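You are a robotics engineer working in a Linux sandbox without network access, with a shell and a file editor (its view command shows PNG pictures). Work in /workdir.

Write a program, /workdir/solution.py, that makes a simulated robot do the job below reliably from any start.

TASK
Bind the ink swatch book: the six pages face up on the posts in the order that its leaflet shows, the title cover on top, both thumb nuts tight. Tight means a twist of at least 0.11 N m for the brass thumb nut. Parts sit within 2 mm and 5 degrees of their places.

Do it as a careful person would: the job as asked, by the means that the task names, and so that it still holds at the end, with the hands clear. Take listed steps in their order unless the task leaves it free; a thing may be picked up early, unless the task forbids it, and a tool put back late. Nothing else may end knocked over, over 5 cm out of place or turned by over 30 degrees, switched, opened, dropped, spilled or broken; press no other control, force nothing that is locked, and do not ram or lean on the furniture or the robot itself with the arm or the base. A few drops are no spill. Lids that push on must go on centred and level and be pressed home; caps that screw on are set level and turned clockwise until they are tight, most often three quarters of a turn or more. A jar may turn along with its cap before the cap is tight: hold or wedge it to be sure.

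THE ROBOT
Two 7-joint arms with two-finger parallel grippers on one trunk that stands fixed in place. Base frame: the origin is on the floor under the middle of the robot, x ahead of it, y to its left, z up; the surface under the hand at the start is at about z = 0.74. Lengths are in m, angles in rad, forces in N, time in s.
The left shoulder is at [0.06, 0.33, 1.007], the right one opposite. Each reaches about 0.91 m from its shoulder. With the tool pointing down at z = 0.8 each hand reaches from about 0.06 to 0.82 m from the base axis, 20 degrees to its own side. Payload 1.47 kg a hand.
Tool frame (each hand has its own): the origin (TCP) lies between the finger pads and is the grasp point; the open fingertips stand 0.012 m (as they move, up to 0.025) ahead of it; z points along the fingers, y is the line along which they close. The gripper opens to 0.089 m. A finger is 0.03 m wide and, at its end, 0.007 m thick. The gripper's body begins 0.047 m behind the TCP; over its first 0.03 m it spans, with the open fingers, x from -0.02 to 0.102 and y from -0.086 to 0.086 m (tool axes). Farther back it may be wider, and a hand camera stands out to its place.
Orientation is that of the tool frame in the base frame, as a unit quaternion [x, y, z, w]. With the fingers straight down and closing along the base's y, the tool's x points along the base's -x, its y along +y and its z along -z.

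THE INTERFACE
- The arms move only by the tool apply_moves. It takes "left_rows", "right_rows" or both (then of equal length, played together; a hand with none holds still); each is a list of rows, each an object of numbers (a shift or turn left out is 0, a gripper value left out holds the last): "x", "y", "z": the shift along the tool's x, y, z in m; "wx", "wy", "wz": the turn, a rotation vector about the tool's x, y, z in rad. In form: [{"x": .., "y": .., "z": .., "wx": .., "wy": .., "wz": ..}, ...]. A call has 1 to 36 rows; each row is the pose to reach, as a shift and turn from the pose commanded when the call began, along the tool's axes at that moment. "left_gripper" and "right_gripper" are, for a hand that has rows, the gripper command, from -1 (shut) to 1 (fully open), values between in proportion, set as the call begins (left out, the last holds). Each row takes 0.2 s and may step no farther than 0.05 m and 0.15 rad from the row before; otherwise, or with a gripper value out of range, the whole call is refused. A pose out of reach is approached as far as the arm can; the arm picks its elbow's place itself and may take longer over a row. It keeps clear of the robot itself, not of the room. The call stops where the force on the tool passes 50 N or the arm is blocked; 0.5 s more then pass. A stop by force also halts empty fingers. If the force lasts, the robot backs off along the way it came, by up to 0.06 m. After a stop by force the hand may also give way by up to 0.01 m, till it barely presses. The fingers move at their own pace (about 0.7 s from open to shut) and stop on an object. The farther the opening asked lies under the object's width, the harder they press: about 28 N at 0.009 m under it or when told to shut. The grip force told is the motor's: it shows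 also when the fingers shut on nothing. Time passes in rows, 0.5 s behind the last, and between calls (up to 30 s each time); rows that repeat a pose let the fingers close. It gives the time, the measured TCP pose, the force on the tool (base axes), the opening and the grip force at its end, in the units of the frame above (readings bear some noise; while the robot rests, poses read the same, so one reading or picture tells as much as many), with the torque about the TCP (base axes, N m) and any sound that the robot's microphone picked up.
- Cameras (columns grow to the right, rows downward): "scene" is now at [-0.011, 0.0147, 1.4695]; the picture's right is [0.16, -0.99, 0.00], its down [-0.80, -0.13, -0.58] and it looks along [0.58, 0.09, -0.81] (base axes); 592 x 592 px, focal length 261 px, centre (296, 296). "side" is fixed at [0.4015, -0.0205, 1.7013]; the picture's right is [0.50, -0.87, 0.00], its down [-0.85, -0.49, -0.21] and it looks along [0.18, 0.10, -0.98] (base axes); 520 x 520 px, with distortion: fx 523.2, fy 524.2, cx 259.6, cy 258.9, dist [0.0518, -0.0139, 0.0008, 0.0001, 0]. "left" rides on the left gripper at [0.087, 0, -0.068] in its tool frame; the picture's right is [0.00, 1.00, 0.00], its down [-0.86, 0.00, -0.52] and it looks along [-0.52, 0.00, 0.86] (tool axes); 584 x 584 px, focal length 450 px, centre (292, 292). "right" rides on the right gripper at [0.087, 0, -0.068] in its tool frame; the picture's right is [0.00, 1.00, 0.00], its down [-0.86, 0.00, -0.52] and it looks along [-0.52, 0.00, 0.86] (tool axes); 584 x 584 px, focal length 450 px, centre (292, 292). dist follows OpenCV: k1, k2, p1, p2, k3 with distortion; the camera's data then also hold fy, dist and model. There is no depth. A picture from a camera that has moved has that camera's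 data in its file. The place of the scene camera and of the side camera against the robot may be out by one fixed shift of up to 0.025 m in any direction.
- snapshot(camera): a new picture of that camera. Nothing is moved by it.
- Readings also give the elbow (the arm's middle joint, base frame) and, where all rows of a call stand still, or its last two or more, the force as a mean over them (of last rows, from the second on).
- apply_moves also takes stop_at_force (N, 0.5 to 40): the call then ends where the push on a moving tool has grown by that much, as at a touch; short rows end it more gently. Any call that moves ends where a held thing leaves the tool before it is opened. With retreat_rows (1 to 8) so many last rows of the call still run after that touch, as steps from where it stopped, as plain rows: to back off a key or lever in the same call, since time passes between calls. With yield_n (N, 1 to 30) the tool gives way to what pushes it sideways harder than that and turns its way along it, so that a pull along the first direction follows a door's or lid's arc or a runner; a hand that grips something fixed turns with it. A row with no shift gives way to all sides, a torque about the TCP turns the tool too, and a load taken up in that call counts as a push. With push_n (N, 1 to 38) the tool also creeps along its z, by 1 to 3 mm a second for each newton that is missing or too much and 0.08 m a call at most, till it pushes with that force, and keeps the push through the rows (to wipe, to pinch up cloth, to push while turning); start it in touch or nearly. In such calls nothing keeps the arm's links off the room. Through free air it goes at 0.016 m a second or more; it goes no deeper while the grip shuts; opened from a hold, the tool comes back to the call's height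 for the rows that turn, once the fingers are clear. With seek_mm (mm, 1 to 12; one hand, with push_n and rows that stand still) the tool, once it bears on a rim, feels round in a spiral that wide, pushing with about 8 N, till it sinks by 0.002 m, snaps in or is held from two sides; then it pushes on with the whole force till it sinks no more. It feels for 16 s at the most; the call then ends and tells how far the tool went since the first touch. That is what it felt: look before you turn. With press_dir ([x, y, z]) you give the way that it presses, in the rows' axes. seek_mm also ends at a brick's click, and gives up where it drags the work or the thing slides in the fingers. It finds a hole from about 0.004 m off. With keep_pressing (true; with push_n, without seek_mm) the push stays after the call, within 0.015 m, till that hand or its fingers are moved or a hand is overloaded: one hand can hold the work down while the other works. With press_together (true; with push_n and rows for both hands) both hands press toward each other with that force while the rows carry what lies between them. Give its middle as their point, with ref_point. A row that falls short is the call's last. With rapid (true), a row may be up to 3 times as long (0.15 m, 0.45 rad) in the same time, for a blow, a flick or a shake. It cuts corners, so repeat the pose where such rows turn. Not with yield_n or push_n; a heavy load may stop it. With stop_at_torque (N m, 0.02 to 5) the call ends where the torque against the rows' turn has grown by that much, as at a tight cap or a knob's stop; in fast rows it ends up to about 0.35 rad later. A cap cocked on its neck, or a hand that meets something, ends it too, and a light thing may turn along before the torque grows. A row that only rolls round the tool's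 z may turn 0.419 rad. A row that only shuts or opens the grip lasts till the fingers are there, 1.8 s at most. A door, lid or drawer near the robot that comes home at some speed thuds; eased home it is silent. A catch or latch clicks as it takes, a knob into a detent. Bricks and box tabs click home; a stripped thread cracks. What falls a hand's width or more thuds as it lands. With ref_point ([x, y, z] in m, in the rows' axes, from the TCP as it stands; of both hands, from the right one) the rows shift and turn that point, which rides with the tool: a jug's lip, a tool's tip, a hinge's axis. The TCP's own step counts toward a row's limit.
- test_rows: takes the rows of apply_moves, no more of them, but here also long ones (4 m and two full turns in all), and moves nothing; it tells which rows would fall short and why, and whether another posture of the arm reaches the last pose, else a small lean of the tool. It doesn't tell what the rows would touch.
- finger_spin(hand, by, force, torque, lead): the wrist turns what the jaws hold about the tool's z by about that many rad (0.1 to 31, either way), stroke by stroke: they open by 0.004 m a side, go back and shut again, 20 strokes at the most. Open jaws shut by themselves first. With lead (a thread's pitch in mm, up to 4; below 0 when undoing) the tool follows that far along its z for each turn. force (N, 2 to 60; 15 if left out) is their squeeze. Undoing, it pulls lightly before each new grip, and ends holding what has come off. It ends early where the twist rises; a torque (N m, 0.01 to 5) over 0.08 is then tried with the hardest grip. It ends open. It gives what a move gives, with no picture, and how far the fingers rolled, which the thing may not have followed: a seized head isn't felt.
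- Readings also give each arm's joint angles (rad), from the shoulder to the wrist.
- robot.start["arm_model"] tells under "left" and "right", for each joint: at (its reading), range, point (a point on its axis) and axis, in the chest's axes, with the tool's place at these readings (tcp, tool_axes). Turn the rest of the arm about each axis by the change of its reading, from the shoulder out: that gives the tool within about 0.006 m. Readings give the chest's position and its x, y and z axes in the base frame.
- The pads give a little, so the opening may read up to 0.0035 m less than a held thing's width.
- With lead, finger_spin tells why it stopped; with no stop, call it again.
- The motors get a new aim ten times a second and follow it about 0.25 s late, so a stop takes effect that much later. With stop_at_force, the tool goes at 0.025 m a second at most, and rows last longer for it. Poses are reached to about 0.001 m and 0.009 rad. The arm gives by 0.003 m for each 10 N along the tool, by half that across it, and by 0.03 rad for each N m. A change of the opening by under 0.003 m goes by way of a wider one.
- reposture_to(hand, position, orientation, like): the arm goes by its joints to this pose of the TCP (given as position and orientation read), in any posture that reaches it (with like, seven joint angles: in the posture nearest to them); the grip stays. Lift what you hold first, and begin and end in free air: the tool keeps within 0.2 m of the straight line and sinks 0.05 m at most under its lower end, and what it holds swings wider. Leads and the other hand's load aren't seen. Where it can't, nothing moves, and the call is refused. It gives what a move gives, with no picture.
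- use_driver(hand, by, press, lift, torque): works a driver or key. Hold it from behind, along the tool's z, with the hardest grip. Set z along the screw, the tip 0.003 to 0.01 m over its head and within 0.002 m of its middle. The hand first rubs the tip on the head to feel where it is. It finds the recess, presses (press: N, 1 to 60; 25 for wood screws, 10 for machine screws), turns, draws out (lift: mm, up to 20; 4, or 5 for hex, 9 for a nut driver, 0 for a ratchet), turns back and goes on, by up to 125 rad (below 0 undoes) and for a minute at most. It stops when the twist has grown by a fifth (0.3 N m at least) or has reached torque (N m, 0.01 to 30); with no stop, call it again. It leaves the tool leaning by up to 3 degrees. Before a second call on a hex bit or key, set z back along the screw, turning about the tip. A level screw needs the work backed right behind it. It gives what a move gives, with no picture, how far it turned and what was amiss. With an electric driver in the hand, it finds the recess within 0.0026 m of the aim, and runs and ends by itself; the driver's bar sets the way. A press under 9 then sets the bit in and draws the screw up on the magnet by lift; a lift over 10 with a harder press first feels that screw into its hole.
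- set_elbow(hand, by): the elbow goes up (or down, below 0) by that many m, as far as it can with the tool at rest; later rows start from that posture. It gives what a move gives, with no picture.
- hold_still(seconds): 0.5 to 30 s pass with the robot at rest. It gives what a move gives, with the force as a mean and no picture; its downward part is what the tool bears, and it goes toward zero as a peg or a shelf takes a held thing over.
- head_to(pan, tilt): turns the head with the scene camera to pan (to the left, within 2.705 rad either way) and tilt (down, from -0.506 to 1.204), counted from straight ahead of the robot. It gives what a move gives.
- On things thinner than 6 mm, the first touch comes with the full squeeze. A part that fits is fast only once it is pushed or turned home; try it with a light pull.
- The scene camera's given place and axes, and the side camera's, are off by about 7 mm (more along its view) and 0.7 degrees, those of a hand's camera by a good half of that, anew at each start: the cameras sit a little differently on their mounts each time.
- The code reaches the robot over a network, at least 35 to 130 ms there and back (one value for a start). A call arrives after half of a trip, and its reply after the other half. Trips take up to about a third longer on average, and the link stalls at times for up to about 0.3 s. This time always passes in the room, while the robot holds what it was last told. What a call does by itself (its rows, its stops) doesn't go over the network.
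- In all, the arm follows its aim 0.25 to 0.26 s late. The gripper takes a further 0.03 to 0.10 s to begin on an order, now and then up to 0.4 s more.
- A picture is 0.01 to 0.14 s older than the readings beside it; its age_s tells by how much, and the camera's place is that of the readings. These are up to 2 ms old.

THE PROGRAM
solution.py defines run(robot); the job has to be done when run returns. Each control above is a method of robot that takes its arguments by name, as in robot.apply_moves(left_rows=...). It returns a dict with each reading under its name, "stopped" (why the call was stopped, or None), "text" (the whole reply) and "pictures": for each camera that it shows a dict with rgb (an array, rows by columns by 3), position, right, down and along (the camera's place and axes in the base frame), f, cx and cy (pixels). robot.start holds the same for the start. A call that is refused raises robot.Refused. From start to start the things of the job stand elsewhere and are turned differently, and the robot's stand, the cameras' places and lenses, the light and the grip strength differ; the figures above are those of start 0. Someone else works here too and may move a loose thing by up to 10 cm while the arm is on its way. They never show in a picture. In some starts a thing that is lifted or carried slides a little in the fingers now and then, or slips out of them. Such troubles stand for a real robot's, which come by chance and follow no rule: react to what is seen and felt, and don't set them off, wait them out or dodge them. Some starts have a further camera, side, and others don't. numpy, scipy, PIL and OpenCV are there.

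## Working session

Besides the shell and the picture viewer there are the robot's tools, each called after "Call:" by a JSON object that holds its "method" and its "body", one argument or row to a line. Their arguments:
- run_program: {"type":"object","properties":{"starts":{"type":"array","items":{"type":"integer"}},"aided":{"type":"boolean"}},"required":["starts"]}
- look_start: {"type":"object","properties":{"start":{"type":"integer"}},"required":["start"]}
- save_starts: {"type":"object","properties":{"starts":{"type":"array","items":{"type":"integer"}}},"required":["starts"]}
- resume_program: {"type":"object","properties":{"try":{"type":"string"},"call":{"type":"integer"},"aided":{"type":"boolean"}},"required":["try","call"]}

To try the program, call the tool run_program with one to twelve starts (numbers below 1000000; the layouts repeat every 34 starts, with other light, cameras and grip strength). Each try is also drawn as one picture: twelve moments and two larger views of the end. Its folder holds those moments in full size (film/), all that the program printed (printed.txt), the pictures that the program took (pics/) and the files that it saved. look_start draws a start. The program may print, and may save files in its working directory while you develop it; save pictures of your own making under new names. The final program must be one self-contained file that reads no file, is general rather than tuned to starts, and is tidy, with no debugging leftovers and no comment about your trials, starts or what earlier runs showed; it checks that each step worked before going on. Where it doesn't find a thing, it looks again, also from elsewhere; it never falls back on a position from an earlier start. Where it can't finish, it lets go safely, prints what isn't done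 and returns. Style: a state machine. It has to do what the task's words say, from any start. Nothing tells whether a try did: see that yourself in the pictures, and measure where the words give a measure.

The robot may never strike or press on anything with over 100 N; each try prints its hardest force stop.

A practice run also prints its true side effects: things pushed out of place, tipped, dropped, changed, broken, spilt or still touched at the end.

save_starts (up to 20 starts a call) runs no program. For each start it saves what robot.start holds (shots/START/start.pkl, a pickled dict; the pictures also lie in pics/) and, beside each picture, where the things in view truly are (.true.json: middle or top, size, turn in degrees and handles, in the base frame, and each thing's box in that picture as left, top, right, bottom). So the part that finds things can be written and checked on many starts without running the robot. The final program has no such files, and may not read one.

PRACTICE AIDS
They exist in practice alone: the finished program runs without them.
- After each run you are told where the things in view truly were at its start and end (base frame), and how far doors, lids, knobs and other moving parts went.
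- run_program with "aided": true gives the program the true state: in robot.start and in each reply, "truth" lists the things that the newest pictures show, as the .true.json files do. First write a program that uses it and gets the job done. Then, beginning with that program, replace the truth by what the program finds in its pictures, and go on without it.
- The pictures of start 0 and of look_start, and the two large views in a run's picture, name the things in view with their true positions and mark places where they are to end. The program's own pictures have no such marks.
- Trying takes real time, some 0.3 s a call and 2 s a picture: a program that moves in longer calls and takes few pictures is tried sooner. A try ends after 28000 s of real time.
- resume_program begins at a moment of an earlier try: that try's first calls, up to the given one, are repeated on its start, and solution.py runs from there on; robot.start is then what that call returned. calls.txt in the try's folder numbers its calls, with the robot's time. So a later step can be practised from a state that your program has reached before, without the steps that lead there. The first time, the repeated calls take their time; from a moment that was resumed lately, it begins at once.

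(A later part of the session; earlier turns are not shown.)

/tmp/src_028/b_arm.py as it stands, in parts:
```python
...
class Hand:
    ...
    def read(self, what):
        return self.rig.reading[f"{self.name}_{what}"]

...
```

Call:
{"method": "run_program", "body": {
  "starts": [1282,410,413,416,419,424,431,437,442,446],
  "aided": true
}}

```text
start 1282: the program ran to its end; ended at 850 s after 433 calls; force stops 0; side effects: none; picture: runs/032_start1282/film.png
truly, at the start (base frame, m): black swatch page middle [0.59, -0.18, 0.761], turned 3.0 degrees; purple swatch page middle [0.59, 0.135, 0.761], turned -2.0 degrees; blue swatch page middle [0.59, -0.265, 0.761], turned 178.0 degrees; teal swatch page middle [0.59, 0.305, 0.761], turned 1.0 degrees; green swatch page middle [0.59, 0.22, 0.761], turned -178.0 degrees; red swatch page middle [0.59, -0.095, 0.761], turned -3.0 degrees; title cover middle [0.71, 0.1, 0.761], turned -93.0 degrees; brass thumb nut middle [0.529, 0.027, 0.757], turned 168.0 degrees; brass thumb nut middle [0.722, 0.015, 0.757], turned -86.0 degrees; post cover middle [0.6, 0.02, 0.767], turned -90.0 degrees; grey project board middle [0.635, 0.02, 0.75], turned -90.0 degrees
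truly, at the end (base frame, m): black swatch page middle [0.6, 0.02, 0.756], turned -90.0 degrees; purple swatch page middle [0.6, 0.02, 0.759], turned -90.0 degrees; blue swatch page middle [0.6, 0.02, 0.761], turned -90.0 degrees; teal swatch page middle [0.6, 0.02, 0.764], turned -90.0 degrees; green swatch page middle [0.599, 0.02, 0.766], turned -91.0 degrees; red swatch page middle [0.6, 0.02, 0.768], turned -91.0 degrees; title cover middle [0.6, 0.02, 0.771], turned -91.0 degrees; brass thumb nut middle [0.617, 0.052, 0.778], turned 132.0 degrees; brass thumb nut middle [0.617, -0.012, 0.778], turned 111.0 degrees; address label middle [0.575, 0.71, 0.815], turned -90.0 degrees; label feeder middle [0.616, 0.71, 0.777], turned -90.0 degrees; post cover middle [0.6, 0.02, 0.767], turned -91.0 degrees; grey project board middle [0.635, 0.02, 0.75], turned -90.0 degrees

start 410: the program ran to its end; ended at 824 s after 373 calls; force stops 0; side effects: none; picture: runs/032_start410/film.png
truly, at the start (base frame, m): black swatch page middle [0.59, -0.13, 0.761], turned 3.0 degrees; purple swatch page middle [0.59, 0.185, 0.761], turned -2.0 degrees; blue swatch page middle [0.59, -0.215, 0.761], turned 178.0 degrees; teal swatch page middle [0.59, 0.355, 0.761], turned 1.0 degrees; green swatch page middle [0.59, 0.27, 0.761], turned -178.0 degrees; red swatch page middle [0.59, -0.045, 0.761], turned -3.0 degrees; title cover middle [0.71, 0.15, 0.761], turned -93.0 degrees; brass thumb nut middle [0.532, 0.124, 0.757], turned -163.0 degrees; brass thumb nut middle [0.737, 0.294, 0.757], turned -104.0 degrees; post cover middle [0.6, 0.07, 0.767], turned -90.0 degrees; grey project board middle [0.635, 0.07, 0.75], turned -90.0 degrees
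truly, at the end (base frame, m): black swatch page middle [0.6, 0.07, 0.756], turned -90.0 degrees; purple swatch page middle [0.6, 0.071, 0.759], turned -90.0 degrees; blue swatch page middle [0.6, 0.07, 0.761], turned -90.0 degrees; teal swatch page middle [0.6, 0.071, 0.764], turned -90.0 degrees; green swatch page middle [0.6, 0.071, 0.766], turned -90.0 degrees; red swatch page middle [0.6, 0.07, 0.768], turned -90.0 degrees; title cover middle [0.6, 0.071, 0.771], turned -90.0 degrees; brass thumb nut middle [0.617, 0.102, 0.778], turned 166.0 degrees; brass thumb nut middle [0.617, 0.038, 0.778], turned -47.0 degrees; address label middle [0.575, 0.76, 0.815], turned -90.0 degrees; label feeder middle [0.616, 0.76, 0.777], turned -90.0 degrees; post cover middle [0.6, 0.071, 0.767], turned -91.0 degrees; grey project board middle [0.635, 0.07, 0.75], turned -90.0 degrees

start 413: the program ran to its end; ended at 839 s after 366 calls; force stops 0; side effects: none; picture: runs/032_start413/film.png
truly, at the start (base frame, m): black swatch page middle [0.59, -0.28, 0.761], turned 3.0 degrees; purple swatch page middle [0.59, 0.035, 0.761], turned -2.0 degrees; blue swatch page middle [0.59, -0.365, 0.761], turned 178.0 degrees; teal swatch page middle [0.59, 0.205, 0.761], turned 1.0 degrees; green swatch page middle [0.59, 0.12, 0.761], turned -178.0 degrees; red swatch page middle [0.59, -0.195, 0.761], turned -3.0 degrees; title cover middle [0.71, 0.0, 0.761], turned -93.0 degrees; brass thumb nut middle [0.673, -0.156, 0.757], turned -14.0 degrees; brass thumb nut middle [0.752, -0.168, 0.757], turned -152.0 degrees; post cover middle [0.6, -0.08, 0.767], turned -90.0 degrees; grey project board middle [0.635, -0.08, 0.75], turned -90.0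 degrees
truly, at the end (base frame, m): black swatch page middle [0.601, -0.081, 0.756], turned -90.0 degrees; purple swatch page middle [0.601, -0.081, 0.759], turned -90.0 degrees; blue swatch page middle [0.6, -0.081, 0.761], turned -91.0 degrees; teal swatch page middle [0.601, -0.081, 0.764], turned -90.0 degrees; green swatch page middle [0.6, -0.081, 0.766], turned -90.0 degrees; red swatch page middle [0.6, -0.081, 0.768], turned -91.0 degrees; title cover middle [0.6, -0.081, 0.771], turned -91.0 degrees; brass thumb nut middle [0.617, -0.112, 0.778], turned 75.0 degrees; brass thumb nut middle [0.617, -0.048, 0.778], turned 176.0 degrees; address label middle [0.575, 0.61, 0.815], turned -90.0 degrees; label feeder middle [0.616, 0.61, 0.777], turned -90.0 degrees; post cover middle [0.6, -0.08, 0.767], turned -90.0 degrees; grey project board middle [0.635, -0.08, 0.75], turned -90.0 degrees

start 416: the program ran to its end; ended at 762 s after 318 calls; force stops 0; side effects: none; picture: runs/032_start416/film.png
truly, at the start (base frame, m): black swatch page middle [0.59, -0.28, 0.761], turned 3.0 degrees; purple swatch page middle [0.59, 0.035, 0.761], turned -2.0 degrees; blue swatch page middle [0.59, -0.365, 0.761], turned 178.0 degrees; teal swatch page middle [0.59, 0.205, 0.761], turned 1.0 degrees; green swatch page middle [0.59, 0.12, 0.761], turned -178.0 degrees; red swatch page middle [0.59, -0.195, 0.761], turned -3.0 degrees; title cover middle [0.71, 0.0, 0.761], turned -93.0 degrees; brass thumb nut middle [0.667, -0.153, 0.757], turned 91.0 degrees; brass thumb nut middle [0.513, -0.141, 0.757], turned 62.0 degrees; post cover middle [0.6, -0.08, 0.767], turned -90.0 degrees; grey project board middle [0.635, -0.08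, 0.75], turned -90.0 degrees
truly, at the end (base frame, m): black swatch page middle [0.6, -0.079, 0.756], turned -90.0 degrees; purple swatch page middle [0.599, -0.079, 0.759], turned -90.0 degrees; blue swatch page middle [0.6, -0.08, 0.761], turned -91.0 degrees; teal swatch page middle [0.599, -0.079, 0.764], turned -90.0 degrees; green swatch page middle [0.599, -0.079, 0.766], turned -90.0 degrees; red swatch page middle [0.6, -0.079, 0.768], turned -90.0 degrees; title cover middle [0.6, -0.079, 0.771], turned -90.0 degrees; brass thumb nut middle [0.617, -0.112, 0.778], turned 50.0 degrees; brass thumb nut middle [0.617, -0.048, 0.778], turned 21.0 degrees; address label middle [0.575, 0.61, 0.815], turned -90.0 degrees; label feeder middle [0.616, 0.61, 0.777], turned -90.0 degrees; post cover middle [0.6, -0.08, 0.767], turned -91.0 degrees; grey project board middle [0.635, -0.08, 0.75], turned -90.0 degrees

start 419: the program ran to its end; ended at 790 s after 339 calls; force stops 0; side effects: none; picture: runs/032_start419/film.png
truly, at the start (base frame, m): black swatch page middle [0.54, -0.18, 0.761], turned 3.0 degrees; purple swatch page middle [0.54, 0.135, 0.761], turned -2.0 degrees; blue swatch page middle [0.54, -0.265, 0.761], turned 178.0 degrees; teal swatch page middle [0.54, 0.305, 0.761], turned 1.0 degrees; green swatch page middle [0.54, 0.22, 0.761], turned -178.0 degrees; red swatch page middle [0.54, -0.095, 0.761], turned -3.0 degrees; title cover middle [0.66, 0.1, 0.761], turned -93.0 degrees; brass thumb nut middle [0.363, 0.091, 0.745], turned 103.0 degrees; brass thumb nut middle [0.61, 0.012, 0.757], turned 94.0 degrees; post cover middle [0.55, 0.02, 0.767], turned -90.0 degrees; grey project board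 middle [0.585, 0.02, 0.75], turned -90.0 degrees
truly, at the end (base frame, m): black swatch page middle [0.55, 0.02, 0.756], turned -90.0 degrees; purple swatch page middle [0.55, 0.02, 0.759], turned -90.0 degrees; blue swatch page middle [0.55, 0.021, 0.761], turned -90.0 degrees; teal swatch page middle [0.55, 0.02, 0.764], turned -90.0 degrees; green swatch page middle [0.55, 0.021, 0.766], turned -91.0 degrees; red swatch page middle [0.55, 0.021, 0.768], turned -90.0 degrees; title cover middle [0.55, 0.021, 0.771], turned -90.0 degrees; brass thumb nut middle [0.567, -0.012, 0.778], turned -99.0 degrees; brass thumb nut middle [0.567, 0.052, 0.778], turned 56.0 degrees; address label middle [0.525, 0.71, 0.815], turned -90.0 degrees; label feeder middle [0.566, 0.71, 0.777], turned -90.0 degrees; post cover middle [0.55, 0.02, 0.767], turned -91.0 degrees; grey project board middle [0.585, 0.02, 0.75], turned -90.0 degrees

start 424: the program ran to its end; ended at 752 s after 333 calls; force stops 0; side effects: none; picture: runs/032_start424/film.png
truly, at the start (base frame, m): black swatch page middle [0.54, -0.13, 0.761], turned 3.0 degrees; purple swatch page middle [0.54, 0.185, 0.761], turned -2.0 degrees; blue swatch page middle [0.54, -0.215, 0.761], turned 178.0 degrees; teal swatch page middle [0.54, 0.355, 0.761], turned 1.0 degrees; green swatch page middle [0.54, 0.27, 0.761], turned -178.0 degrees; red swatch page middle [0.54, -0.045, 0.761], turned -3.0 degrees; title cover middle [0.66, 0.15, 0.761], turned -93.0 degrees; brass thumb nut middle [0.627, 0.31, 0.757], turned 19.0 degrees; brass thumb nut middle [0.647, 0.016, 0.757], turned 69.0 degrees; post cover middle [0.55, 0.07, 0.767], turned -90.0 degrees; grey project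 board middle [0.585, 0.07, 0.75], turned -90.0 degrees; swatch book leaflet middle [0.834, 0.04, 0.873], turned -91.0 degrees
truly, at the end (base frame, m): black swatch page middle [0.55, 0.07, 0.756], turned -90.0 degrees; purple swatch page middle [0.55, 0.07, 0.759], turned -90.0 degrees; blue swatch page middle [0.55, 0.07, 0.761], turned -90.0 degrees; teal swatch page middle [0.55, 0.07, 0.764], turned -91.0 degrees; green swatch page middle [0.55, 0.07, 0.766], turned -90.0 degrees; red swatch page middle [0.55, 0.071, 0.768], turned -91.0 degrees; title cover middle [0.55, 0.071, 0.771], turned -90.0 degrees; brass thumb nut middle [0.567, 0.038, 0.778], turned -30.0 degrees; brass thumb nut middle [0.567, 0.102, 0.778], turned 41.0 degrees; address label middle [0.526, 0.76, 0.815], turned -90.0 degrees; label feeder middle [0.566, 0.76, 0.777], turned -90.0 degrees; post cover middle [0.55, 0.071, 0.767], turned -90.0 degrees; grey project board middle [0.585, 0.07, 0.75], turned -90.0 degrees

start 431: the program ran to its end; ended at 856 s after 378 calls; force stops 0; side effects: none; picture: runs/032_start431/film.png
truly, at the start (base frame, m): black swatch page middle [0.64, -0.13, 0.761], turned 3.0 degrees; purple swatch page middle [0.64, 0.185, 0.761], turned -2.0 degrees; blue swatch page middle [0.64, -0.215, 0.761], turned 178.0 degrees; teal swatch page middle [0.64, 0.355, 0.761], turned 1.0 degrees; green swatch page middle [0.64, 0.27, 0.761], turned -178.0 degrees; red swatch page middle [0.64, -0.045, 0.761], turned -3.0 degrees; title cover middle [0.76, 0.15, 0.761], turned -93.0 degrees; brass thumb nut middle [0.537, -0.196, 0.745], turned 147.0 degrees; brass thumb nut middle [0.515, -0.073, 0.745], turned -74.0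 degrees; post cover middle [0.65, 0.07, 0.767], turned -90.0 degrees; grey project board middle [0.685, 0.07, 0.75], turned -90.0 degrees
truly, at the end (base frame, m): black swatch page middle [0.65, 0.071, 0.756], turned -91.0 degrees; purple swatch page middle [0.649, 0.07, 0.759], turned -91.0 degrees; blue swatch page middle [0.649, 0.071, 0.761], turned -91.0 degrees; teal swatch page middle [0.649, 0.071, 0.764], turned -91.0 degrees; green swatch page middle [0.649, 0.07, 0.766], turned -91.0 degrees; red swatch page middle [0.649, 0.07, 0.768], turned -91.0 degrees; title cover middle [0.65, 0.071, 0.771], turned -91.0 degrees; brass thumb nut middle [0.667, 0.038, 0.778], turned -80.0 degrees; brass thumb nut middle [0.667, 0.102, 0.778], turned -96.0 degrees; address label middle [0.625, 0.76, 0.815], turned -90.0 degrees; label feeder middle [0.666, 0.76, 0.777], turned -90.0 degrees; post cover middle [0.65, 0.07, 0.767], turned -91.0 degrees

start 437: the program ran to its end; ended at 845 s after 382 calls; force stops 0; side effects: none; picture: runs/032_start437/film.png
truly, at the start (base frame, m): black swatch page middle [0.69, -0.13, 0.761], turned 3.0 degrees; purple swatch page middle [0.69, 0.185, 0.761], turned -2.0 degrees; blue swatch page middle [0.69, -0.215, 0.761], turned 178.0 degrees; teal swatch page middle [0.69, 0.355, 0.761], turned 1.0 degrees; green swatch page middle [0.69, 0.27, 0.761], turned -178.0 degrees; red swatch page middle [0.69, -0.045, 0.761], turned -3.0 degrees; title cover middle [0.81, 0.15, 0.761], turned -93.0 degrees; brass thumb nut middle [0.78, -0.165, 0.757], turned -40.0 degrees; brass thumb nut middle [0.618, -0.227, 0.757], turned -90.0 degrees; address label middle [0.675, 0.76, 0.815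], turned -90.0 degrees; label feeder middle [0.716, 0.76, 0.777], turned -90.0 degrees; post cover middle [0.7, 0.07, 0.767], turned -90.0 degrees; grey project board middle [0.735, 0.07, 0.75], turned -90.0 degrees
truly, at the end (base frame, m): black swatch page middle [0.7, 0.071, 0.756], turned -90.0 degrees; purple swatch page middle [0.7, 0.07, 0.759], turned -90.0 degrees; blue swatch page middle [0.699, 0.07, 0.761], turned -90.0 degrees; teal swatch page middle [0.699, 0.07, 0.764], turned -90.0 degrees; green swatch page middle [0.699, 0.071, 0.766], turned -90.0 degrees; red swatch page middle [0.7, 0.07, 0.768], turned -90.0 degrees; title cover middle [0.7, 0.07, 0.771], turned -91.0 degrees; brass thumb nut middle [0.717, 0.102, 0.778], turned -88.0 degrees; brass thumb nut middle [0.717, 0.038, 0.778], turned -97.0 degrees; address label middle [0.675, 0.76, 0.815], turned -90.0 degrees; label feeder middle [0.716, 0.76, 0.777], turned -90.0 degrees

start 442: the program ran to its end; ended at 793 s after 339 calls; force stops 0; side effects: none; picture: runs/032_start442/film.png
truly, at the start (base frame, m): black swatch page middle [0.59, -0.13, 0.761], turned 3.0 degrees; purple swatch page middle [0.59, 0.185, 0.761], turned -2.0 degrees; blue swatch page middle [0.59, -0.215, 0.761], turned 178.0 degrees; teal swatch page middle [0.59, 0.355, 0.761], turned 1.0 degrees; green swatch page middle [0.59, 0.27, 0.761], turned -178.0 degrees; red swatch page middle [0.59, -0.045, 0.761], turned -3.0 degrees; title cover middle [0.71, 0.15, 0.761], turned -93.0 degrees; brass thumb nut middle [0.515, 0.103, 0.757], turned 52.0 degrees; brass thumb nut middle [0.716, -0.152, 0.757], turned 66.0 degrees; post cover middle [0.6, 0.07, 0.767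], turned -90.0 degrees; grey project board middle [0.635, 0.07, 0.75], turned -90.0 degrees
truly, at the end (base frame, m): black swatch page middle [0.6, 0.071, 0.756], turned -91.0 degrees; purple swatch page middle [0.6, 0.071, 0.759], turned -91.0 degrees; blue swatch page middle [0.6, 0.071, 0.761], turned -90.0 degrees; teal swatch page middle [0.6, 0.071, 0.764], turned -91.0 degrees; green swatch page middle [0.6, 0.071, 0.766], turned -91.0 degrees; red swatch page middle [0.599, 0.071, 0.768], turned -91.0 degrees; title cover middle [0.6, 0.071, 0.771], turned -90.0 degrees; brass thumb nut middle [0.617, 0.102, 0.778], turned 19.0 degrees; brass thumb nut middle [0.617, 0.038, 0.778], turned 151.0 degrees; address label middle [0.576, 0.76, 0.815], turned -90.0 degrees; label feeder middle [0.616, 0.76, 0.777], turned -90.0 degrees; post cover middle [0.6, 0.07, 0.767], turned -91.0 degrees; grey project board middle [0.635, 0.07, 0.75], turned -90.0 degrees

start 446: the program ran to its end; ended at 1432 s after 674 calls; force stops 0; side effects: none; picture: runs/032_start446/film.png
truly, at the start (base frame, m): black swatch page middle [0.59, -0.18, 0.761], turned 3.0 degrees; purple swatch page middle [0.59, 0.135, 0.761], turned -2.0 degrees; blue swatch page middle [0.59, -0.265, 0.761], turned 178.0 degrees; teal swatch page middle [0.59, 0.305, 0.761], turned 1.0 degrees; green swatch page middle [0.59, 0.22, 0.761], turned -178.0 degrees; red swatch page middle [0.59, -0.095, 0.761], turned -3.0 degrees; title cover middle [0.71, 0.1, 0.761], turned -93.0 degrees; brass thumb nut middle [0.679, -0.248, 0.757], turned -37.0 degrees; brass thumb nut middle [0.678, -0.205, 0.757], turned -103.0 degrees; post cover middle [0.6,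 0.02, 0.767], turned -90.0 degrees; grey project board middle [0.635, 0.02, 0.75], turned -90.0 degrees
truly, at the end (base frame, m): black swatch page middle [0.6, 0.02, 0.756], turned -90.0 degrees; purple swatch page middle [0.6, 0.02, 0.759], turned -90.0 degrees; blue swatch page middle [0.6, 0.02, 0.761], turned -90.0 degrees; teal swatch page middle [0.6, 0.02, 0.764], turned -90.0 degrees; green swatch page middle [0.6, 0.02, 0.766], turned -90.0 degrees; red swatch page middle [0.6, 0.02, 0.768], turned -90.0 degrees; title cover middle [0.6, 0.02, 0.771], turned -92.0 degrees; brass thumb nut middle [0.617, -0.012, 0.778], turned -65.0 degrees; brass thumb nut middle [0.617, 0.052, 0.778], turned -141.0 degrees; address label middle [0.575, 0.71, 0.815], turned -90.0 degrees; label feeder middle [0.616, 0.71, 0.777], turned -90.0 degrees; post cover middle [0.6, 0.02, 0.767], turned -91.0 degrees; grey project board middle [0.635, 0.02, 0.75], turned -90.0 degrees
```

```bash
cd /workdir; python3 dev/xp.py 032; echo; grep -E '^[A-Z_]+ ' runs/032_start446/log.txt | grep -v CHOOSE | awk '{printf "%s:%s ", $1, $2; if ($1=="RECOVER") {for(i=6;i<=14;i++) printf "%s ", $i}; printf "| "}' | cut -c1-3500
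```

```text
== 032_start1282
b2.6#1 off2.7 sunk-0.3 SET_; b2.6#2 off2.5 sunk-0.5 SET_; b2.6#3 off1.3 sunk3.6 SPIN; (then 3.9); b3.0#1 off3.1 sunk0.5 SET_; b3.0#2 off2.8 sunk0.4 SET_; b3.0#3 off1.4 sunk0.6 SET_; b3.0#4 off2.3 sunk0.3 SET_; b3.0#5 off4.0 sunk0.5 SET_; b3.0#6 off4.8 sunk0.6 LAY_; b0.0#1 off0.6 sunk4.0 SPIN; (then 3.9)
== 032_start410
b2.3#1 off0.9 sunk3.9 SPIN; (then 2.9); b4.0#1 off3.7 sunk0.1 SET_; b4.0#2 off3.5 sunk0.1 SET_; b4.0#3 off3.6 sunk0.2 SET_; b4.0#4 off4.6 sunk0.1 SET_; b4.0#5 off4.0 sunk-0.1 SET_; b4.0#6 off2.4 sunk0.8 LAY_; b0.0#1 off0.2 sunk2.8 SPIN; (then 4.6)
== 032_start413
b1.8#1 off1.5 sunk4.8 SPIN; (then 4.5); b4.0#1 off3.3 sunk0.0 SET_; b4.0#2 off3.9 sunk0.0 SET_; b4.0#3 off4.4 sunk0.2 SET_; b4.0#4 off2.6 sunk0.1 SET_; b4.0#5 off4.3 sunk0.2 SET_; b4.0#6 off5.5 sunk0.2 LAY_; b0.0#1 off0.6 sunk4.3 SPIN; (then 3.5)
== 032_start416
b2.2#1 off1.7 sunk1.2 SET_; b2.2#2 off0.6 sunk4.1 SPIN; (then 3.9); b2.2#1 off0.6 sunk4.0 SPIN; (then 3.4)
== 032_start419
b1.8#1 off1.1 sunk4.4 SPIN; (then 5.5); b4.0#1 off4.4 sunk1.1 SET_; b4.0#2 off4.1 sunk0.9 SET_; b4.0#3 off4.9 sunk0.8 SET_; b4.0#4 off3.2 sunk1.0 SET_; b4.0#5 off4.6 sunk1.2 SET_; b4.0#6 off4.5 sunk0.9 LAY_; b0.0#1 off0.7 sunk5.0 SPIN; (then 4.4)
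== 032_start424
b2.4#1 off1.7 sunk4.2 SPIN; (then 3.8); b3.0#1 off2.9 sunk0.7 SET_; b3.0#2 off2.9 sunk1.0 SET_; b3.0#3 off3.0 sunk0.7 SET_; b3.0#4 off3.6 sunk0.7 SET_; b3.0#5 off3.9 sunk0.9 SET_; b3.0#6 off0.7 sunk2.7 SPIN; (then 4.5)
== 032_start431
b1.5#1 off0.7 sunk4.1 SPIN; (then 3.7); b3.0#1 off3.0 sunk0.2 SET_; b3.0#2 off3.0 sunk0.3 SET_; b3.0#3 off4.0 sunk0.3 SET_; b3.0#4 off5.3 sunk0.3 SET_; b3.0#5 off1.8 sunk2.1 SPIN; (then 4.2)
== 032_start437
b2.5#1 off1.9 sunk2.8 SPIN; (then 3.6); b4.0#1 off4.4 sunk-0.3 SET_; b4.0#2 off4.7 sunk-0.2 SET_; b4.0#3 off6.1 sunk-0.3 SET_; b4.0#4 off5.1 sunk-0.4 SET_; b4.0#5 off4.5 sunk-0.4 SET_; b4.0#6 off1.9 sunk1.4 LAY_
== 032_start442
b2.2#1 off1.2 sunk2.8 SPIN; (then 3.5); b12.0#1 off12.6 sunk8.8 nostop LAY_; b0.0#1 off0.3 sunk4.4 SPIN BOOK[ 2  1 -1]; (then 3.9)
== 032_start446
b1.9#1 off1.1 sunk4.6 SPIN; (then 4.4); b4.0#1 off3.3 sunk0.5 SET_; b4.0#2 off4.2 sunk0.3 SET_; b4.0#3 off3.0 sunk0.2 SET_; b4.0#4 off2.9 sunk1.8 SPIN; (then 3.7); b0.0#1 off0.3 sunk3.0 SPIN BOOK[18 69  6]

STAND_BY:None | SURVEY:None | READ_LEAFLET:None | CALIBRATE_HAND:None | CALIBRATE_HAND:None | PICK_SHEET:black | THREAD_SHEET:black | CHECK_SHEET:black | PICK_SHEET:purple | THREAD_SHEET:purple | CHECK_SHEET:purple | PICK_SHEET:blue | THREAD_SHEET:blue | BACK_OFF:blue | THREAD_SHEET:blue | CHECK_SHEET:blue | PICK_SHEET:teal | THREAD_SHEET:teal | BACK_OFF:teal | THREAD_SHEET:teal | BACK_OFF:teal | THREAD_SHEET:teal | CHECK_SHEET:teal | FIND_POSTS:teal | CHECK_SHEET:teal | PICK_SHEET:green | THREAD_SHEET:green | CHECK_SHEET:green | PICK_SHEET:red | THREAD_SHEET:red | BACK_OFF:red | THREAD_SHEET:red | CHECK_SHEET:red | PICK_SHEET:title | THREAD_SHEET:title | BACK_OFF:title | THREAD_SHEET:title | CHECK_SHEET:title | FIND_NUT:0 | PICK_NUT:0 | SET_NUT:0 | SPIN_NUT:0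 | SPIN_NUT:0 | SPIN_NUT:0 | FIND_NUT:1 | PICK_NUT:1 | SET_NUT:1 | RECOVER:1 !! stopped in row 9 (right hand): the held | FIND_NUT:1 | PICK_NUT:1 | SET_NUT:1 | SET_NUT:1 | SET_NUT:1 | SET_NUT:1 | SPIN_NUT:1 | SPIN_NUT:1 | SPIN_NUT:1 | TIGHTEN:0 | FIND_NUT:0 | PICK_NUT:0 | LAY_NUT_DOWN:0 | FIND_NUT:0 | PICK_NUT:0 | SET_NUT:0 | SPIN_NUT:0 | TIGHTEN:0 | FIND_NUT:0 | PICK_NUT:0 | LAY_NUT_DOWN:0 | FIND_NUT:0 | PICK_NUT:0 | SET_NUT:0 | SPIN_NUT:0 | TIGHTEN:0 | TIGHTEN:1 | FIND_NUT:1 | PICK_NUT:1 | SET_NUT:1 | SPIN_NUT:1 | FIND_NUT:1 | PICK_NUT:1 | LAY_NUT_DOWN:1 | FIND_NUT:1 | PICK_NUT:1 | SET_NUT:1 | SPIN_NUT:1 | TIGHTEN:1 | FIND_NUT:1 | PICK_NUT:1 | LAY_NUT_DOWN:1 | FIND_NUT:1 | PICK_NUT:1 | SET_NUT:1 | SPIN_NUT:1 | TIGHTEN:1 | INSPECT:1 | CLEAR:1 | END:t1432 | 
```

```bash
cd /workdir; grep -m1 -B12 -A32 "^TIGHTEN 0" runs/032_start446/log.txt | sed -E 's/ el\[[^]]*\] q\[[^]]*\]//; s/yaw[-0-9.]* tilt0//g' | cut -c1-200; echo ======; grep -B7 -A22 "try 6 .*LAY_" runs/032_start437/log.txt | sed -E 's/ el\[[^]]*\] q\[[^]]*\]//; s/yaw[-0-9.]* tilt0//g' | cut -c1-200
```

```text
    c346 t741 apply_ r n2 [617.5  -9.7 824.6] y39 p-0 r1 o30.6 g0 F[ 0.7  0.5 -0.3]  
CHOOSE 1 t741 c346 real851
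SPIN_NUT 1 t741 c346 real851
    c347 t746 apply_ r n22 [618.1 -11.5 828.4] y-165 p-0 r0 o29.8 g0 F[ 0.2 -0.8  0.2] gripper=-0.33 
    c348 t748 apply_ r n4 [617.6 -11.  823.5] y-150 p-0 r0 o29.8 g0 F[-0.2 -0.7  0.1]  
    c349 LOOK v128 r [617.6 -10.9 823.4] y-150 p-0 r0
      best_nut 0.1s: [617.9 -10.9 780.4] tilt0.1 az-30 s0.82/1.00 T[618. -11. 779.] yaw-2.0 tilt2 T[624.  53. 781.] yaw-129.0 tilt2
    c350 t750 apply_ r n10 [618.2 -10.2 801.3] y-150 p0 r-1 o29.8 g0 F[-0.2 -0.1 -0.1] t_force=4 
    c351 t766 finger r n0 [618.  -10.8 801.6] y-159 p0 r-1 o29.2 g0 F[ 0.3  0.  -0.1] by=31.0 force=15 torque=0.16 lead=0.8 STOP the twist at the wrist rose to the torque asked for
      >> fingers rolled: 1.03 | strokes: 2 | stopped: the twist at the wrist rose to the torque asked for [-0.02, 0.03, -0.01]
    c352 t767 apply_ r n2 [618.5 -11.4 821.5] y-159 p0 r-1 o29.2 g0 F[-0.1  0.7 -0.3]  
CHOOSE 1 t767 c352 real885
TIGHTEN 0 t767 c352 real885
    c353 t768 apply_ r n5 [617.   53.3 822.2] y-146 p0 r0 o29.2 g0 F[-0.2 -0.4 -0.8] gripper=-0.33 
    c354 LOOK v129 r [616.9  53.4 822.2] y-146 p-0 r0
      best_nut 0.1s: [618.   52.  782.7] tilt0.0 az-27 s0.21/1.00 T[618. -10. 779.] yaw-55.0 tilt2 T[625.  53. 781.] yaw-130.0 tilt2
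FIND_NUT 0 t768 c354 real886
    c355 t774 apply_ r n22 [618.2  51.3 858.8] y60 p0 r0 o88.1 g0 F[-0.3  0.2 -0.2] gripper=1.0 
    c356 LOOK v130 r [618.4  51.9 858.6] y60 p0 r0
      brass_spots 0.0s: [array([626.1,  54.4]), array([619.1, -10.6])]
    c357 t778 apply_ r n17 [617.8  53.2 858.7] y-180 p0 r0 o88.1 g0 F[-0.2  0.   0.1] gripper=1.0 
    c358 LOOK v131 r [617.5  53.1 858.6] y-180 p0 r0
      brass_spots 0.0s: [array([624.1,  53.7]), array([619.1,  -9.3])]
    c359 t782 apply_ r n17 [617.7  52.5 859.8] y-60 p-0 r0 o88.1 g0 F[-0.2  0.8 -0.4] gripper=1.0 
    c360 LOOK v132 r [618.4  52.2 859.8] y-60 p-0 r0
      brass_spots 0.0s: [array([626.9,  51.9]), array([616.9,  -6.1])]
      brass_spots 0.0s: [array([626.1,  54.4]), array([619.1, -10.6])]
      brass_spots 0.0s: [array([624.1,  53.7]), array([619.1,  -9.3])]
      brass_spots 0.0s: [array([626.9,  51.9]), array([616.9,  -6.1])]
      measure_nut 1.6s: [626.   53.5 782.9] tilt3.1 az-99 s0.86/1.00 T[618. -10. 779.] yaw-55.0 tilt2 T[625.  53. 781.] yaw-130.0 tilt2
PICK_NUT 0 t782 c360 real898
      plan_nut_grasp 14.8s: left [626.   53.5 802.2] y180 p-0 r0 open30 touchFalse then 0.0
    c361 t802 apply_ r n17 [ 562.  -359.3  968.4] y-180 p0 r-0 o88.1 g0 F[ 0.2 -0.2  0.4]  
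    c362 t806 apply_ l n13 [600.   32.7 867.1] y-90 p-0 r0 o88.7 g0 F[ 0.1 -0.1 -0.2] gripper=1.0 
    c363 LOOK v133 l [600.1  32.8 867.2] y-90 p-0 r0
    c364 t810 apply_ l n13 [604.6  19.8 868.9] y180 p-5 r0 o88.7 g0 F[ 0.1  0.2 -0.6] gripper=1.0 
    c365 LOOK v134 l [604.   20.3 868.4] y180 p-5 r0
    c366 t814 apply_ l n13 [601.1   9.2 867.5] y90 p0 r0 o88.7 g0 F[ 0.1 -0.8  0. ] gripper=1.0 
    c367 LOOK v135 l [601.2   9.9 867.7] y90 p0 r-0
    c368 t819 apply_ l n21 [600.8  -8.4 864.8] y-111 p-20 r-8 o88.7 g0 F[ 1.2  0.3 -0.2] gripper=1.0 
    c369 t820 apply_ l n4 [600.7  -8.8 863.8] y-90 p-25 r-0 o88.7 g0 F[ 0.1 -0.5  0.6]  
    c370 LOOK v136 l [601.   -9.5 863.8] y-90 p-25 r-0
      measure_cover: None
    c371 t825 apply_ l n14 [626.2  52.3 836.5] y-180 p-0 r-0 o30.4 g0 F[ 0.3 -0.1 -0.4] gripper=-0.33 
    c372 LOOK v137 l [626.1  52.5 836.4] y180 p-0 r-0
======
      best_nut 0.0s: [720.3  39.3 792.6] tilt0.1 az-167 s0.90/0.69 T[717. 102. 778.]  T[720.  40. 790.] 
      see_held_nut: grip [ 3.6 -0.1 19.2] axis [ 17.   -0.2 -98.6]
    c325 t599 apply_ r n12 [713.1  34.7 806.9] y-150 p-10 r-0 o19.9 g28 F[-0.4 -0.5  0. ] t_force=3.5 STOP stopped in row 7 (right hand): the force on the tool changed by as much as was asked; the com
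    c326 LOOK v118 r [713.1  34.8 806.9] y-150 p-10 r-0
      best_nut 0.0s: [719.1  38.4 788.4] tilt0.1 az146 s0.85/0.69 T[717. 102. 778.]  T[719.  39. 785.] 
      see_held_nut: grip [ 3.6 -0.1 19.2] axis [ 17.   -0.2 -98.6]
    c327 t600 apply_ r n2 [713.6  35.2 818.8] y-150 p-10 r-0 o19.9 g28 F[-0.3 -0.3 -0.4]  
  XP bias 4.0 dir 0 try 6 tip [717.4  37.5 782.8] -> LAY_NUT_DOWN | T[700.  70. 767.]  | T[717. 102. 778.]  T[719.  39. 785.] 
LAY_NUT_DOWN 1 t600 c327 real686
    c328 t602 apply_ r n2 [713.9  35.9 829.1] y-150 p-10 r0 o19.9 g28 F[0.7 0.2 0. ]  
    c329 t605 apply_ r n14 [713.4  34.2 811.3] y-150 p-10 r-0 o19.9 g28 F[ 0.3 -0.7 -0.6] t_force=3.5 
    c330 t606 apply_ r n1 [713.5  34.2 811.6] y-150 p-10 r-0 o32.2 g0 F[ 1.  -0.1  0. ] gripper=-0.28 
    c331 t607 apply_ r n2 [713.9  34.5 845.6] y-150 p-10 r0 o32.2 g0 F[ 1.3  0.2 -0.5]  
FIND_NUT 1 t607 c331 real692
    c332 t612 apply_ r n21 [708.4  19.6 868.4] y60 p15 r0 o88.8 g0 F[-0.5  0.4  0. ] gripper=1.0 
    c333 LOOK v119 r [709.5  20.7 868.8] y60 p15 r0
      brass_spots 0.0s: [array([713.8,  32.4]), array([710.8,  82.4]), array([1029.8,  390.4])]
    c334 t616 apply_ r n17 [699.3  37.1 867.3] y-180 p-15 r-0 o88.8 g0 F[-0.4 -0.8 -0.3] gripper=1.0 
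    c335 LOOK v120 r [699.1  36.9 867.2] y180 p-15 r-0
      brass_spots 0.0s: [array([717.8,  37.1]), array([720.8,  98.1])]
    c336 t621 apply_ r n17 [702.2  28.4 867. ] y-60 p0 r15 o88.8 g0 F[ 0.2  0.3 -0.1] gripper=1.0 
    c337 LOOK v121 r [703.3  27.6 866.9] y-60 p0 r15
      brass_spots 0.0s: [array([714.6,  39.5]), array([712.6, 101.5])]
      brass_spots 0.0s: [array([713.8,  32.4]), array([710.8,  82.4]), array([1029.8,  390.4])]
      brass_spots 0.0s: [array([717.8,  37.1]), array([720.8,  98.1])]
      brass_spots 0.0s: [array([714.6,  39.5]), array([712.6, 101.5])]
      measure_nut 1.5s: [717.5  37.5 785.1] tilt1.2 az10 s0.90/1.00 T[717. 102. 778.]  T[717.  38. 783.] 
CHOOSE 1 t621 c337 real702
SPIN_NUT 1 t621 c337 real702
    c338 t623 apply_ r n2 [702.2  27.6 876. ] y-60 p-0 r15 o88.8 g0 F[ 0.   0.1 -0.3]  
```

```bash
cd /workdir; awk '/XP bias 4.0 dir 0 try 3/{f=1} f{print} /^TIGHTEN 0/{exit}' runs/032_start446/log.txt | sed -E 's/ el\[[^]]*\] q\[[^]]*\]//; s/yaw[-0-9.]* tilt/t/g' | grep -v "see_held\|^CHOOSE" | cut -c1-190 | head -42; sed -n '/^def plan_turning/,/^def /p' src/f_plan.py; grep -n "SPIN_DEPTH =\|^STROKE" src/*.py
```

```text
  XP bias 4.0 dir 0 try 3 tip [618.2 -11.6 782.7] -> SET_NUT | T[600.  20. 767.] t0 | T[616. -14. 787.] t1 T[617.  52. 778.] t0
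SET_NUT 1 t597 c327 real660
    c328 t598 apply_ r n2 [615.8 -13.4 821.2] y-60 p0 r0 o20.0 g26 F[-0.5 -0.1 -0.4]  
    c329 LOOK v123 r [615.9 -13.5 821. ] y-60 p0 r0
      best_nut 0.0s: [615.8 -13.3 801.8] tilt0.2 az156 s0.94/0.69 T[615. -13. 800.] t1 T[617.  52. 778.] t0
    c330 t599 apply_ r n2 [616.3 -13.3 811.7] y-61 p0 r-0 o20.0 g26 F[ 0.3 -0.2  0.3]  
    c331 LOOK v124 r [616.  -13.2 812. ] y-60 p0 r-0
      best_nut 0.0s: [615.8 -13.1 792.9] tilt0.3 az14 s0.87/0.69 T[615. -13. 790.] t1 T[617.  52. 778.] t0
    c332 t602 apply_ r n12 [615.6 -13.  807. ] y-60 p0 r0 o20.0 g27 F[1.7 0.6 0.4] t_force=3.5 STOP stopped in row 8 (right hand): the force on the tool changed by as much as was asked; the 
    c333 LOOK v125 r [615.6 -12.9 807. ] y-60 p0 r0
      best_nut 0.0s: [615.6 -12.8 787.9] tilt0.5 az-178 s0.87/0.69 T[615. -13. 786.] t0 T[617.  52. 778.] t0
    c334 t603 apply_ r n1 [614.9 -14.  806.9] y-60 p-0 r0 o31.3 g0 F[-0.1 -0.3 -0.2] gripper=-0.28 
    c335 t604 apply_ r n2 [615.4 -13.2 842.6] y-60 p-0 r0 o31.3 g0 F[0.7 0.2 0.5]  
  XP bias 4.0 dir 0 try 4 tip [618.2 -11.6 782.7] -> SPIN_NUT | T[600.  20. 767.] t0 | T[615. -13. 786.] t0 T[617.  52. 778.] t0
SPIN_NUT 1 t604 c335 real669
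    c336 t607 apply_ r n13 [617.9 -12.8 826.4] y-150 p-0 r-0 o29.3 g0 F[-0.1  0.3 -0.7] gripper=-0.33 
    c337 LOOK v126 r [617.5 -12.6 826.2] y-150 p-0 r-0
      best_nut 0.1s: [617.9 -10.6 786. ] tilt0.1 az37 s0.89/1.00 T[617. -11. 784.] t2 T[614.  53. 781.] t2
    c338 t610 apply_ r n10 [618.3 -10.  806.5] y-150 p-0 r-0 o29.3 g0 F[ 0.4 -0.2  0.7] t_force=4 
  XR on post [-0.3  1.   3.3] | T[598.  21. 768.] t2 | T[617. -11. 784.] t2 T[614.  53. 781.] t2
    c339 t670 finger r n0 [617.7 -10.1 808.2] y39 p1 r1 o30.6 g0 F[0.5 0.2 0.1] by=31.0 force=15 torque=0.16 lead=0.8 
      >> fingers rolled: 18.675 | strokes: 7 [-0.04, 0.03, -0.02]
    c340 t671 apply_ r n2 [617.3 -10.2 828.3] y39 p1 r1 o30.6 g0 F[-0.1  0.2  0.6]  
SPIN_NUT 1 t671 c340 real753
    c341 t676 apply_ r n21 [618.4 -10.5 826.3] y-165 p-0 r0 o30.6 g0 F[-0.2  1.4 -0.4] gripper=-0.33 
    c342 t677 apply_ r n3 [617.9 -10.9 826.9] y-150 p-0 r0 o30.6 g0 F[-0.6  0.   0.2]  
    c343 LOOK v127 r [617.4 -10.9 826.9] y-150 p-0 r0
      best_nut 0.1s: [617.9 -10.6 783.1] tilt0.1 az19 s0.86/1.00 T[618. -11. 781.] t2 T[622.  53. 781.] t2
    c344 t680 apply_ r n11 [617.7 -10.8 803.5] y-150 p-0 r0 o30.6 g0 F[ 0.   0.8 -0.3] t_force=4 
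    c345 t740 finger r n0 [617.4 -10.8 805.8] y39 p-0 r1 o30.6 g0 F[ 0.7 -0.7  0.2] by=31.0 force=15 torque=0.16 lead=0.8 
      >> fingers rolled: 18.675 | strokes: 7 [-0.06, 0.0, 0.05]
    c346 t741 apply_ r n2 [617.5  -9.7 824.6] y39 p-0 r1 o30.6 g0 F[ 0.7  0.5 -0.3]  
SPIN_NUT 1 t741 c346 real851
    c347 t746 apply_ r n22 [618.1 -11.5 828.4] y-165 p-0 r0 o29.8 g0 F[ 0.2 -0.8  0.2] gripper=-0.33 
    c348 t748 apply_ r n4 [617.6 -11.  823.5] y-150 p-0 r0 o29.8 g0 F[-0.2 -0.7  0.1]  
    c349 LOOK v128 r [617.6 -10.9 823.4] y-150 p-0 r0
      best_nut 0.1s: [617.9 -10.9 780.4] tilt0.1 az-30 s0.82/1.00 T[618. -11. 779.] t2 T[624.  53. 781.] t2
    c350 t750 apply_ r n10 [618.2 -10.2 801.3] y-150 p0 r-1 o29.8 g0 F[-0.2 -0.1 -0.1] t_force=4 
    c351 t766 finger r n0 [618.  -10.8 801.6] y-159 p0 r-1 o29.2 g0 F[ 0.3  0.  -0.1] by=31.0 force=15 torque=0.16 lead=0.8 STOP the twist at the wrist rose to the torque asked for
      >> fingers rolled: 1.03 | strokes: 2 | stopped: the twist at the wrist rose to the torque asked for [-0.02, 0.03, -0.01]
    c352 t767 apply_ r n2 [618.5 -11.4 821.5] y-159 p0 r-1 o29.2 g0 F[-0.1  0.7 -0.3]  
TIGHTEN 0 t767 c352 real885
def plan_turning(scene, hands, middle):
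    """A hand and its axes in the middle of a stroke that turns a nut: upright if an arm gets there so. Else None."""
    def assess(hand, lean):
        R = downward(hand.kinematics.azimuth(Pose(middle, downward(0))) + math.pi, -lean)
        return max(scene.effort(hand, round_nut(middle, R, angle)) for angle in (-STROKE / 2, 0, STROKE / 2)), (hand, R)

    return cheapest([(0.5 * rank + (lean > 0) + 0.05 * lean, hand, lean * DEG)
                     for (rank, hand), lean in itertools.product(enumerate(hands), (0, 6, 9, 12, 15))], assess)


def sheet_rest_pose(scene, hand, name, grip, width):
src/f_plan.py:124:SPIN_DEPTH = 0.0048                        # how far they reach below the middle of a nut that they turn
src/f_plan.py:125:STROKE = 2.1                               # how far they turn it with one grip
```

```bash
cd /workdir; python3 - <<'E'
import glob,re,numpy as np
for f in sorted(glob.glob('/workdir/runs/032_*/log.txt')):
    st=None; v={}
    for l in open(f):
        if re.match(r'[A-Z_]+ ',l): st=l.split()[0]
        m=re.search(r'apply_ (\w) .* F\[([^]]*)\]',l)
        if m and st=='SET_NUT' and 't_force' not in l and 'gripper' not in l: v.setdefault(m.group(1),[]).append(float(m.group(2).split()[2]))
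    print(f.split('/')[-2],{h:(len(x),round(np.mean(x),2),round(np.std(x),2)) for h,x in v.items()})
for s in (1282,410,416,431):
    L=open(f'/workdir/runs/031_start{s}/log.txt').read().split('\n')
    z=[float(re.search(r' F\[([^]]*)\]',L[i-1]).group(1).split()[2]) for i,l in enumerate(L) if 'XP bias 2.0' in l and 'SET_' in l or 'XP bias 2.0' in l and 'LAY' in l]
    print(s,'hanging',z)
E
grep -h -A1 "hold_s" runs/0*/log.txt | head -6 | cut -c1-260; sed -n 59,94p src/d_sheet.py; sed -n '/    def effort/,/^def cheapest/p' src/f_plan.py | head -60; sed -n '/^def cheapest/,/^$/p' src/f_plan.py; grep -n "BOOK_MARGIN =" src/*.py
```

```text
032_start1282 {'r': (19, np.float64(-0.27), np.float64(0.6)), 'l': (27, np.float64(-0.13), np.float64(0.58))}
032_start410 {'l': (26, np.float64(-0.18), np.float64(0.57)), 'r': (1, np.float64(-0.2), np.float64(0.0))}
032_start413 {'r': (24, np.float64(-0.18), np.float64(0.41))}
032_start416 {'r': (11, np.float64(-0.27), np.float64(0.48))}
032_start419 {'r': (3, np.float64(-0.13), np.float64(0.19)), 'l': (23, np.float64(-0.08), np.float64(0.49))}
032_start424 {'r': (4, np.float64(0.12), np.float64(0.4)), 'l': (25, np.float64(-0.19), np.float64(0.46))}
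032_start431 {'l': (4, np.float64(-0.08), np.float64(0.59)), 'r': (17, np.float64(-0.28), np.float64(0.39))}
032_start437 {'r': (26, np.float64(-0.13), np.float64(0.45))}
032_start442 {'l': (6, np.float64(-0.18), np.float64(0.56)), 'r': (7, np.float64(-0.2), np.float64(0.43))}
032_start446 {'r': (40, np.float64(-0.56), np.float64(0.84)), 'l': (4, np.float64(-0.98), np.float64(0.91))}
1282 hanging [-2.0, -0.6, -1.9, -0.8, -1.2, -1.6]
410 hanging [-1.5, -1.5, -1.8, -1.2, -0.7, -1.4]
416 hanging [-0.7, -0.9, -1.8, -1.2, -0.7, -1.6]
431 hanging [-1.2, -1.6, -0.8, -1.4, -0.9, -1.5]
    c232 t457 hold_s l n0 [618.5  52.3 801.8] y-149 p-0 r0 o19.5 g28 F[-1.   0.8  0.2] el[ 26.3  21.8 119.6] q[ 0.5  0.7 -0.1  1. ] seconds=0.5 
      >>  [0.04, 0.03, -0.07]
    c233 t458 hold_s l n0 [618.6  52.3 801.8] y-149 p-0 r0 o19.5 g28 F[-1.2  0.  -1.1] el[ 26.3  21.8 119.6] q[ 0.5  0.7 -0.1  1. ] seconds=0.5 
      >>  [-0.02, 0.01, -0.04]
    c234 t459 hold_s l n0 [618.6  52.3 801.8] y-149 p-0 r0 o19.5 g28 F[-0.7  0.4  1.6] el[ 26.3  21.8 119.6] q[ 0.5  0.7 -0.1  1. ] seconds=0.5 
      >>  [0.0, 0.0, 0.0]
def refit_sheet(name, guess, views, in_view=0.55):
    """The sheet as the pictures show it near a guessed pose, with at least that share of it in view, or None."""
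    best = None
    steps = np.diag([0.005, 0.005, 0.005, 0.25, 0.2, 0.1])
    starts = [np.zeros(6)] + [sign * step for step in steps for sign in (1, -1)]
    for tried, start in enumerate(starts):
        sheet = Sheet(name, guess)
        sheet.pose = (best.pose if best and best.support > 0.7 else guess) @ Pose(start[:3], turn(start[3:]))
        span = 0.004 * views[0].focal[0] / np.linalg.norm(guess.p - views[0].camera.p)
        fit([sheet], views, (max(span, 4), max(0.6 * span, 3), max(0.35 * span, 2), 2, 2))
        if best is None or sheet.support > best.support:
            best = sheet
        if best.support > 0.88 or (best.support < 0.25 and tried == 2):
            break
    return best if best.support > 0.6 and best.seen > in_view else None


def find_sheets(view, planes, extent, names=(*INKS, TITLE)):
    """The sheets that a picture shows at about the height and the slant of any of these planes, by name."""
    pixels_per_m = view.focal[0] / np.linalg.norm(planes[0].p - view.camera.p)
    image = blur(np.log(view.rgb.min(axis=2) + 20), 0.0006 * pixels_per_m)
    kinds = []
    if any(name in INKS for name in names):
        kinds.append((INKS[0], 8, paint((0.0, -0.024, 0.047, 0.011), PATTERN_STEP, SWATCHES)))
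    if TITLE in names:
        kinds.append((TITLE, 4, paint((-0.046, -0.026, 0.046, 0.012), PATTERN_STEP, [(*LABEL, 1.0)])))
    sheets = {}
    for plane, (kind, most, (pattern, middle)) in itertools.product(planes, kinds):
        for pose in match_pattern(view, image, plane, extent, pattern, PATTERN_STEP, 0.6, most):
            guess = Pose(view.on_level(view.pixels(pose.place(-middle)), plane.p[2]), pose.R)
            sheet = refit_sheet(kind, guess, [view])
            name = sheet and sheet.support > CLEARLY_SEEN and sheet.read_name(view)
            if name in names and (name not in sheets or sheet.support > sheets[name].support):
                sheet.name, sheets[name] = name, sheet
    return sheets

    def effort(self, hand, pose):
        """How hard it is for the arm to take this pose: infinite if it can't, or would stick out past the work."""
        arm = hand.kinematics
        wrist = pose.p - arm.wrist_back * pose.R[:, 2]
        joints = arm.solve(pose) if self.aside(wrist) < ELBOW_ROOM else None
        if joints is None:
            return math.inf
        lean_back = max(0.0, -joints[1])
        if self.aside(arm.elbow(joints)) + 0.2 * lean_back > max(self.aside(arm.shoulder), ELBOW_ROOM):
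            return math.inf
        if min(np.linalg.norm((point - hand.other.parking.p)[:2]) for point in (pose.p, wrist)) < 0.22:
            return math.inf
        return arm.strain(joints) + 2 * lean_back

    def free_spots(self, radius):
        """Level places with nothing else within the radius."""
        spots = self.board.place(grid(np.arange(-0.3, 0.301, 0.03), np.arange(-0.26, 0.1, 0.02), [0]))
        around = np.vstack([np.zeros(3), *(radius * part * ring(16) for part in (0.35, 0.7, 1))])
        heights = self.heights(spots[:, None] + around)
        flat = np.ptp(heights, axis=1) < 0.0005
        return spots[flat] - np.outer(heights[flat, 0], UP)


# ---------------------------------------------------------------- choosing grasps
GRIP_DEPTH = 0.0065                        # how far the fingertips reach below a sheet where there is room
FINGER_GAP = 0.0012                        # the least room left under the fingertips
SPIN_DEPTH = 0.0048                        # how far they reach below the middle of a nut that they turn
STROKE = 2.1                               # how far they turn it with one grip
TRAVEL_GAP = 0.012
JOINT_SAG = 0.05                           # how far the hand may sink during a move by the joints
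NUT_OPENING = 2 * NUT_RADIUS + 0.010
Grasp = collections.namedtuple("Grasp", "hand pose width opening touch then")
Push = collections.namedtuple("Push", "hand pose shift touch")


def cheapest(options, assess):
def cheapest(options, assess):
    """Of (cost, ...) options the result that costs least in all; assess gives an option's further cost and result."""
    best, result = math.inf, None
    for cost, *option in sorted(options, key=lambda option: option[0]):
        if cost >= best:
            break
        further, outcome = assess(*option)
        if cost + further < best:
            best, result = cost + further, outcome
    return result

src/f_plan.py:5:BOOK_MARGIN = 0.0025                       # kept round the stack and the posts, since the book lies loose in its nest
```

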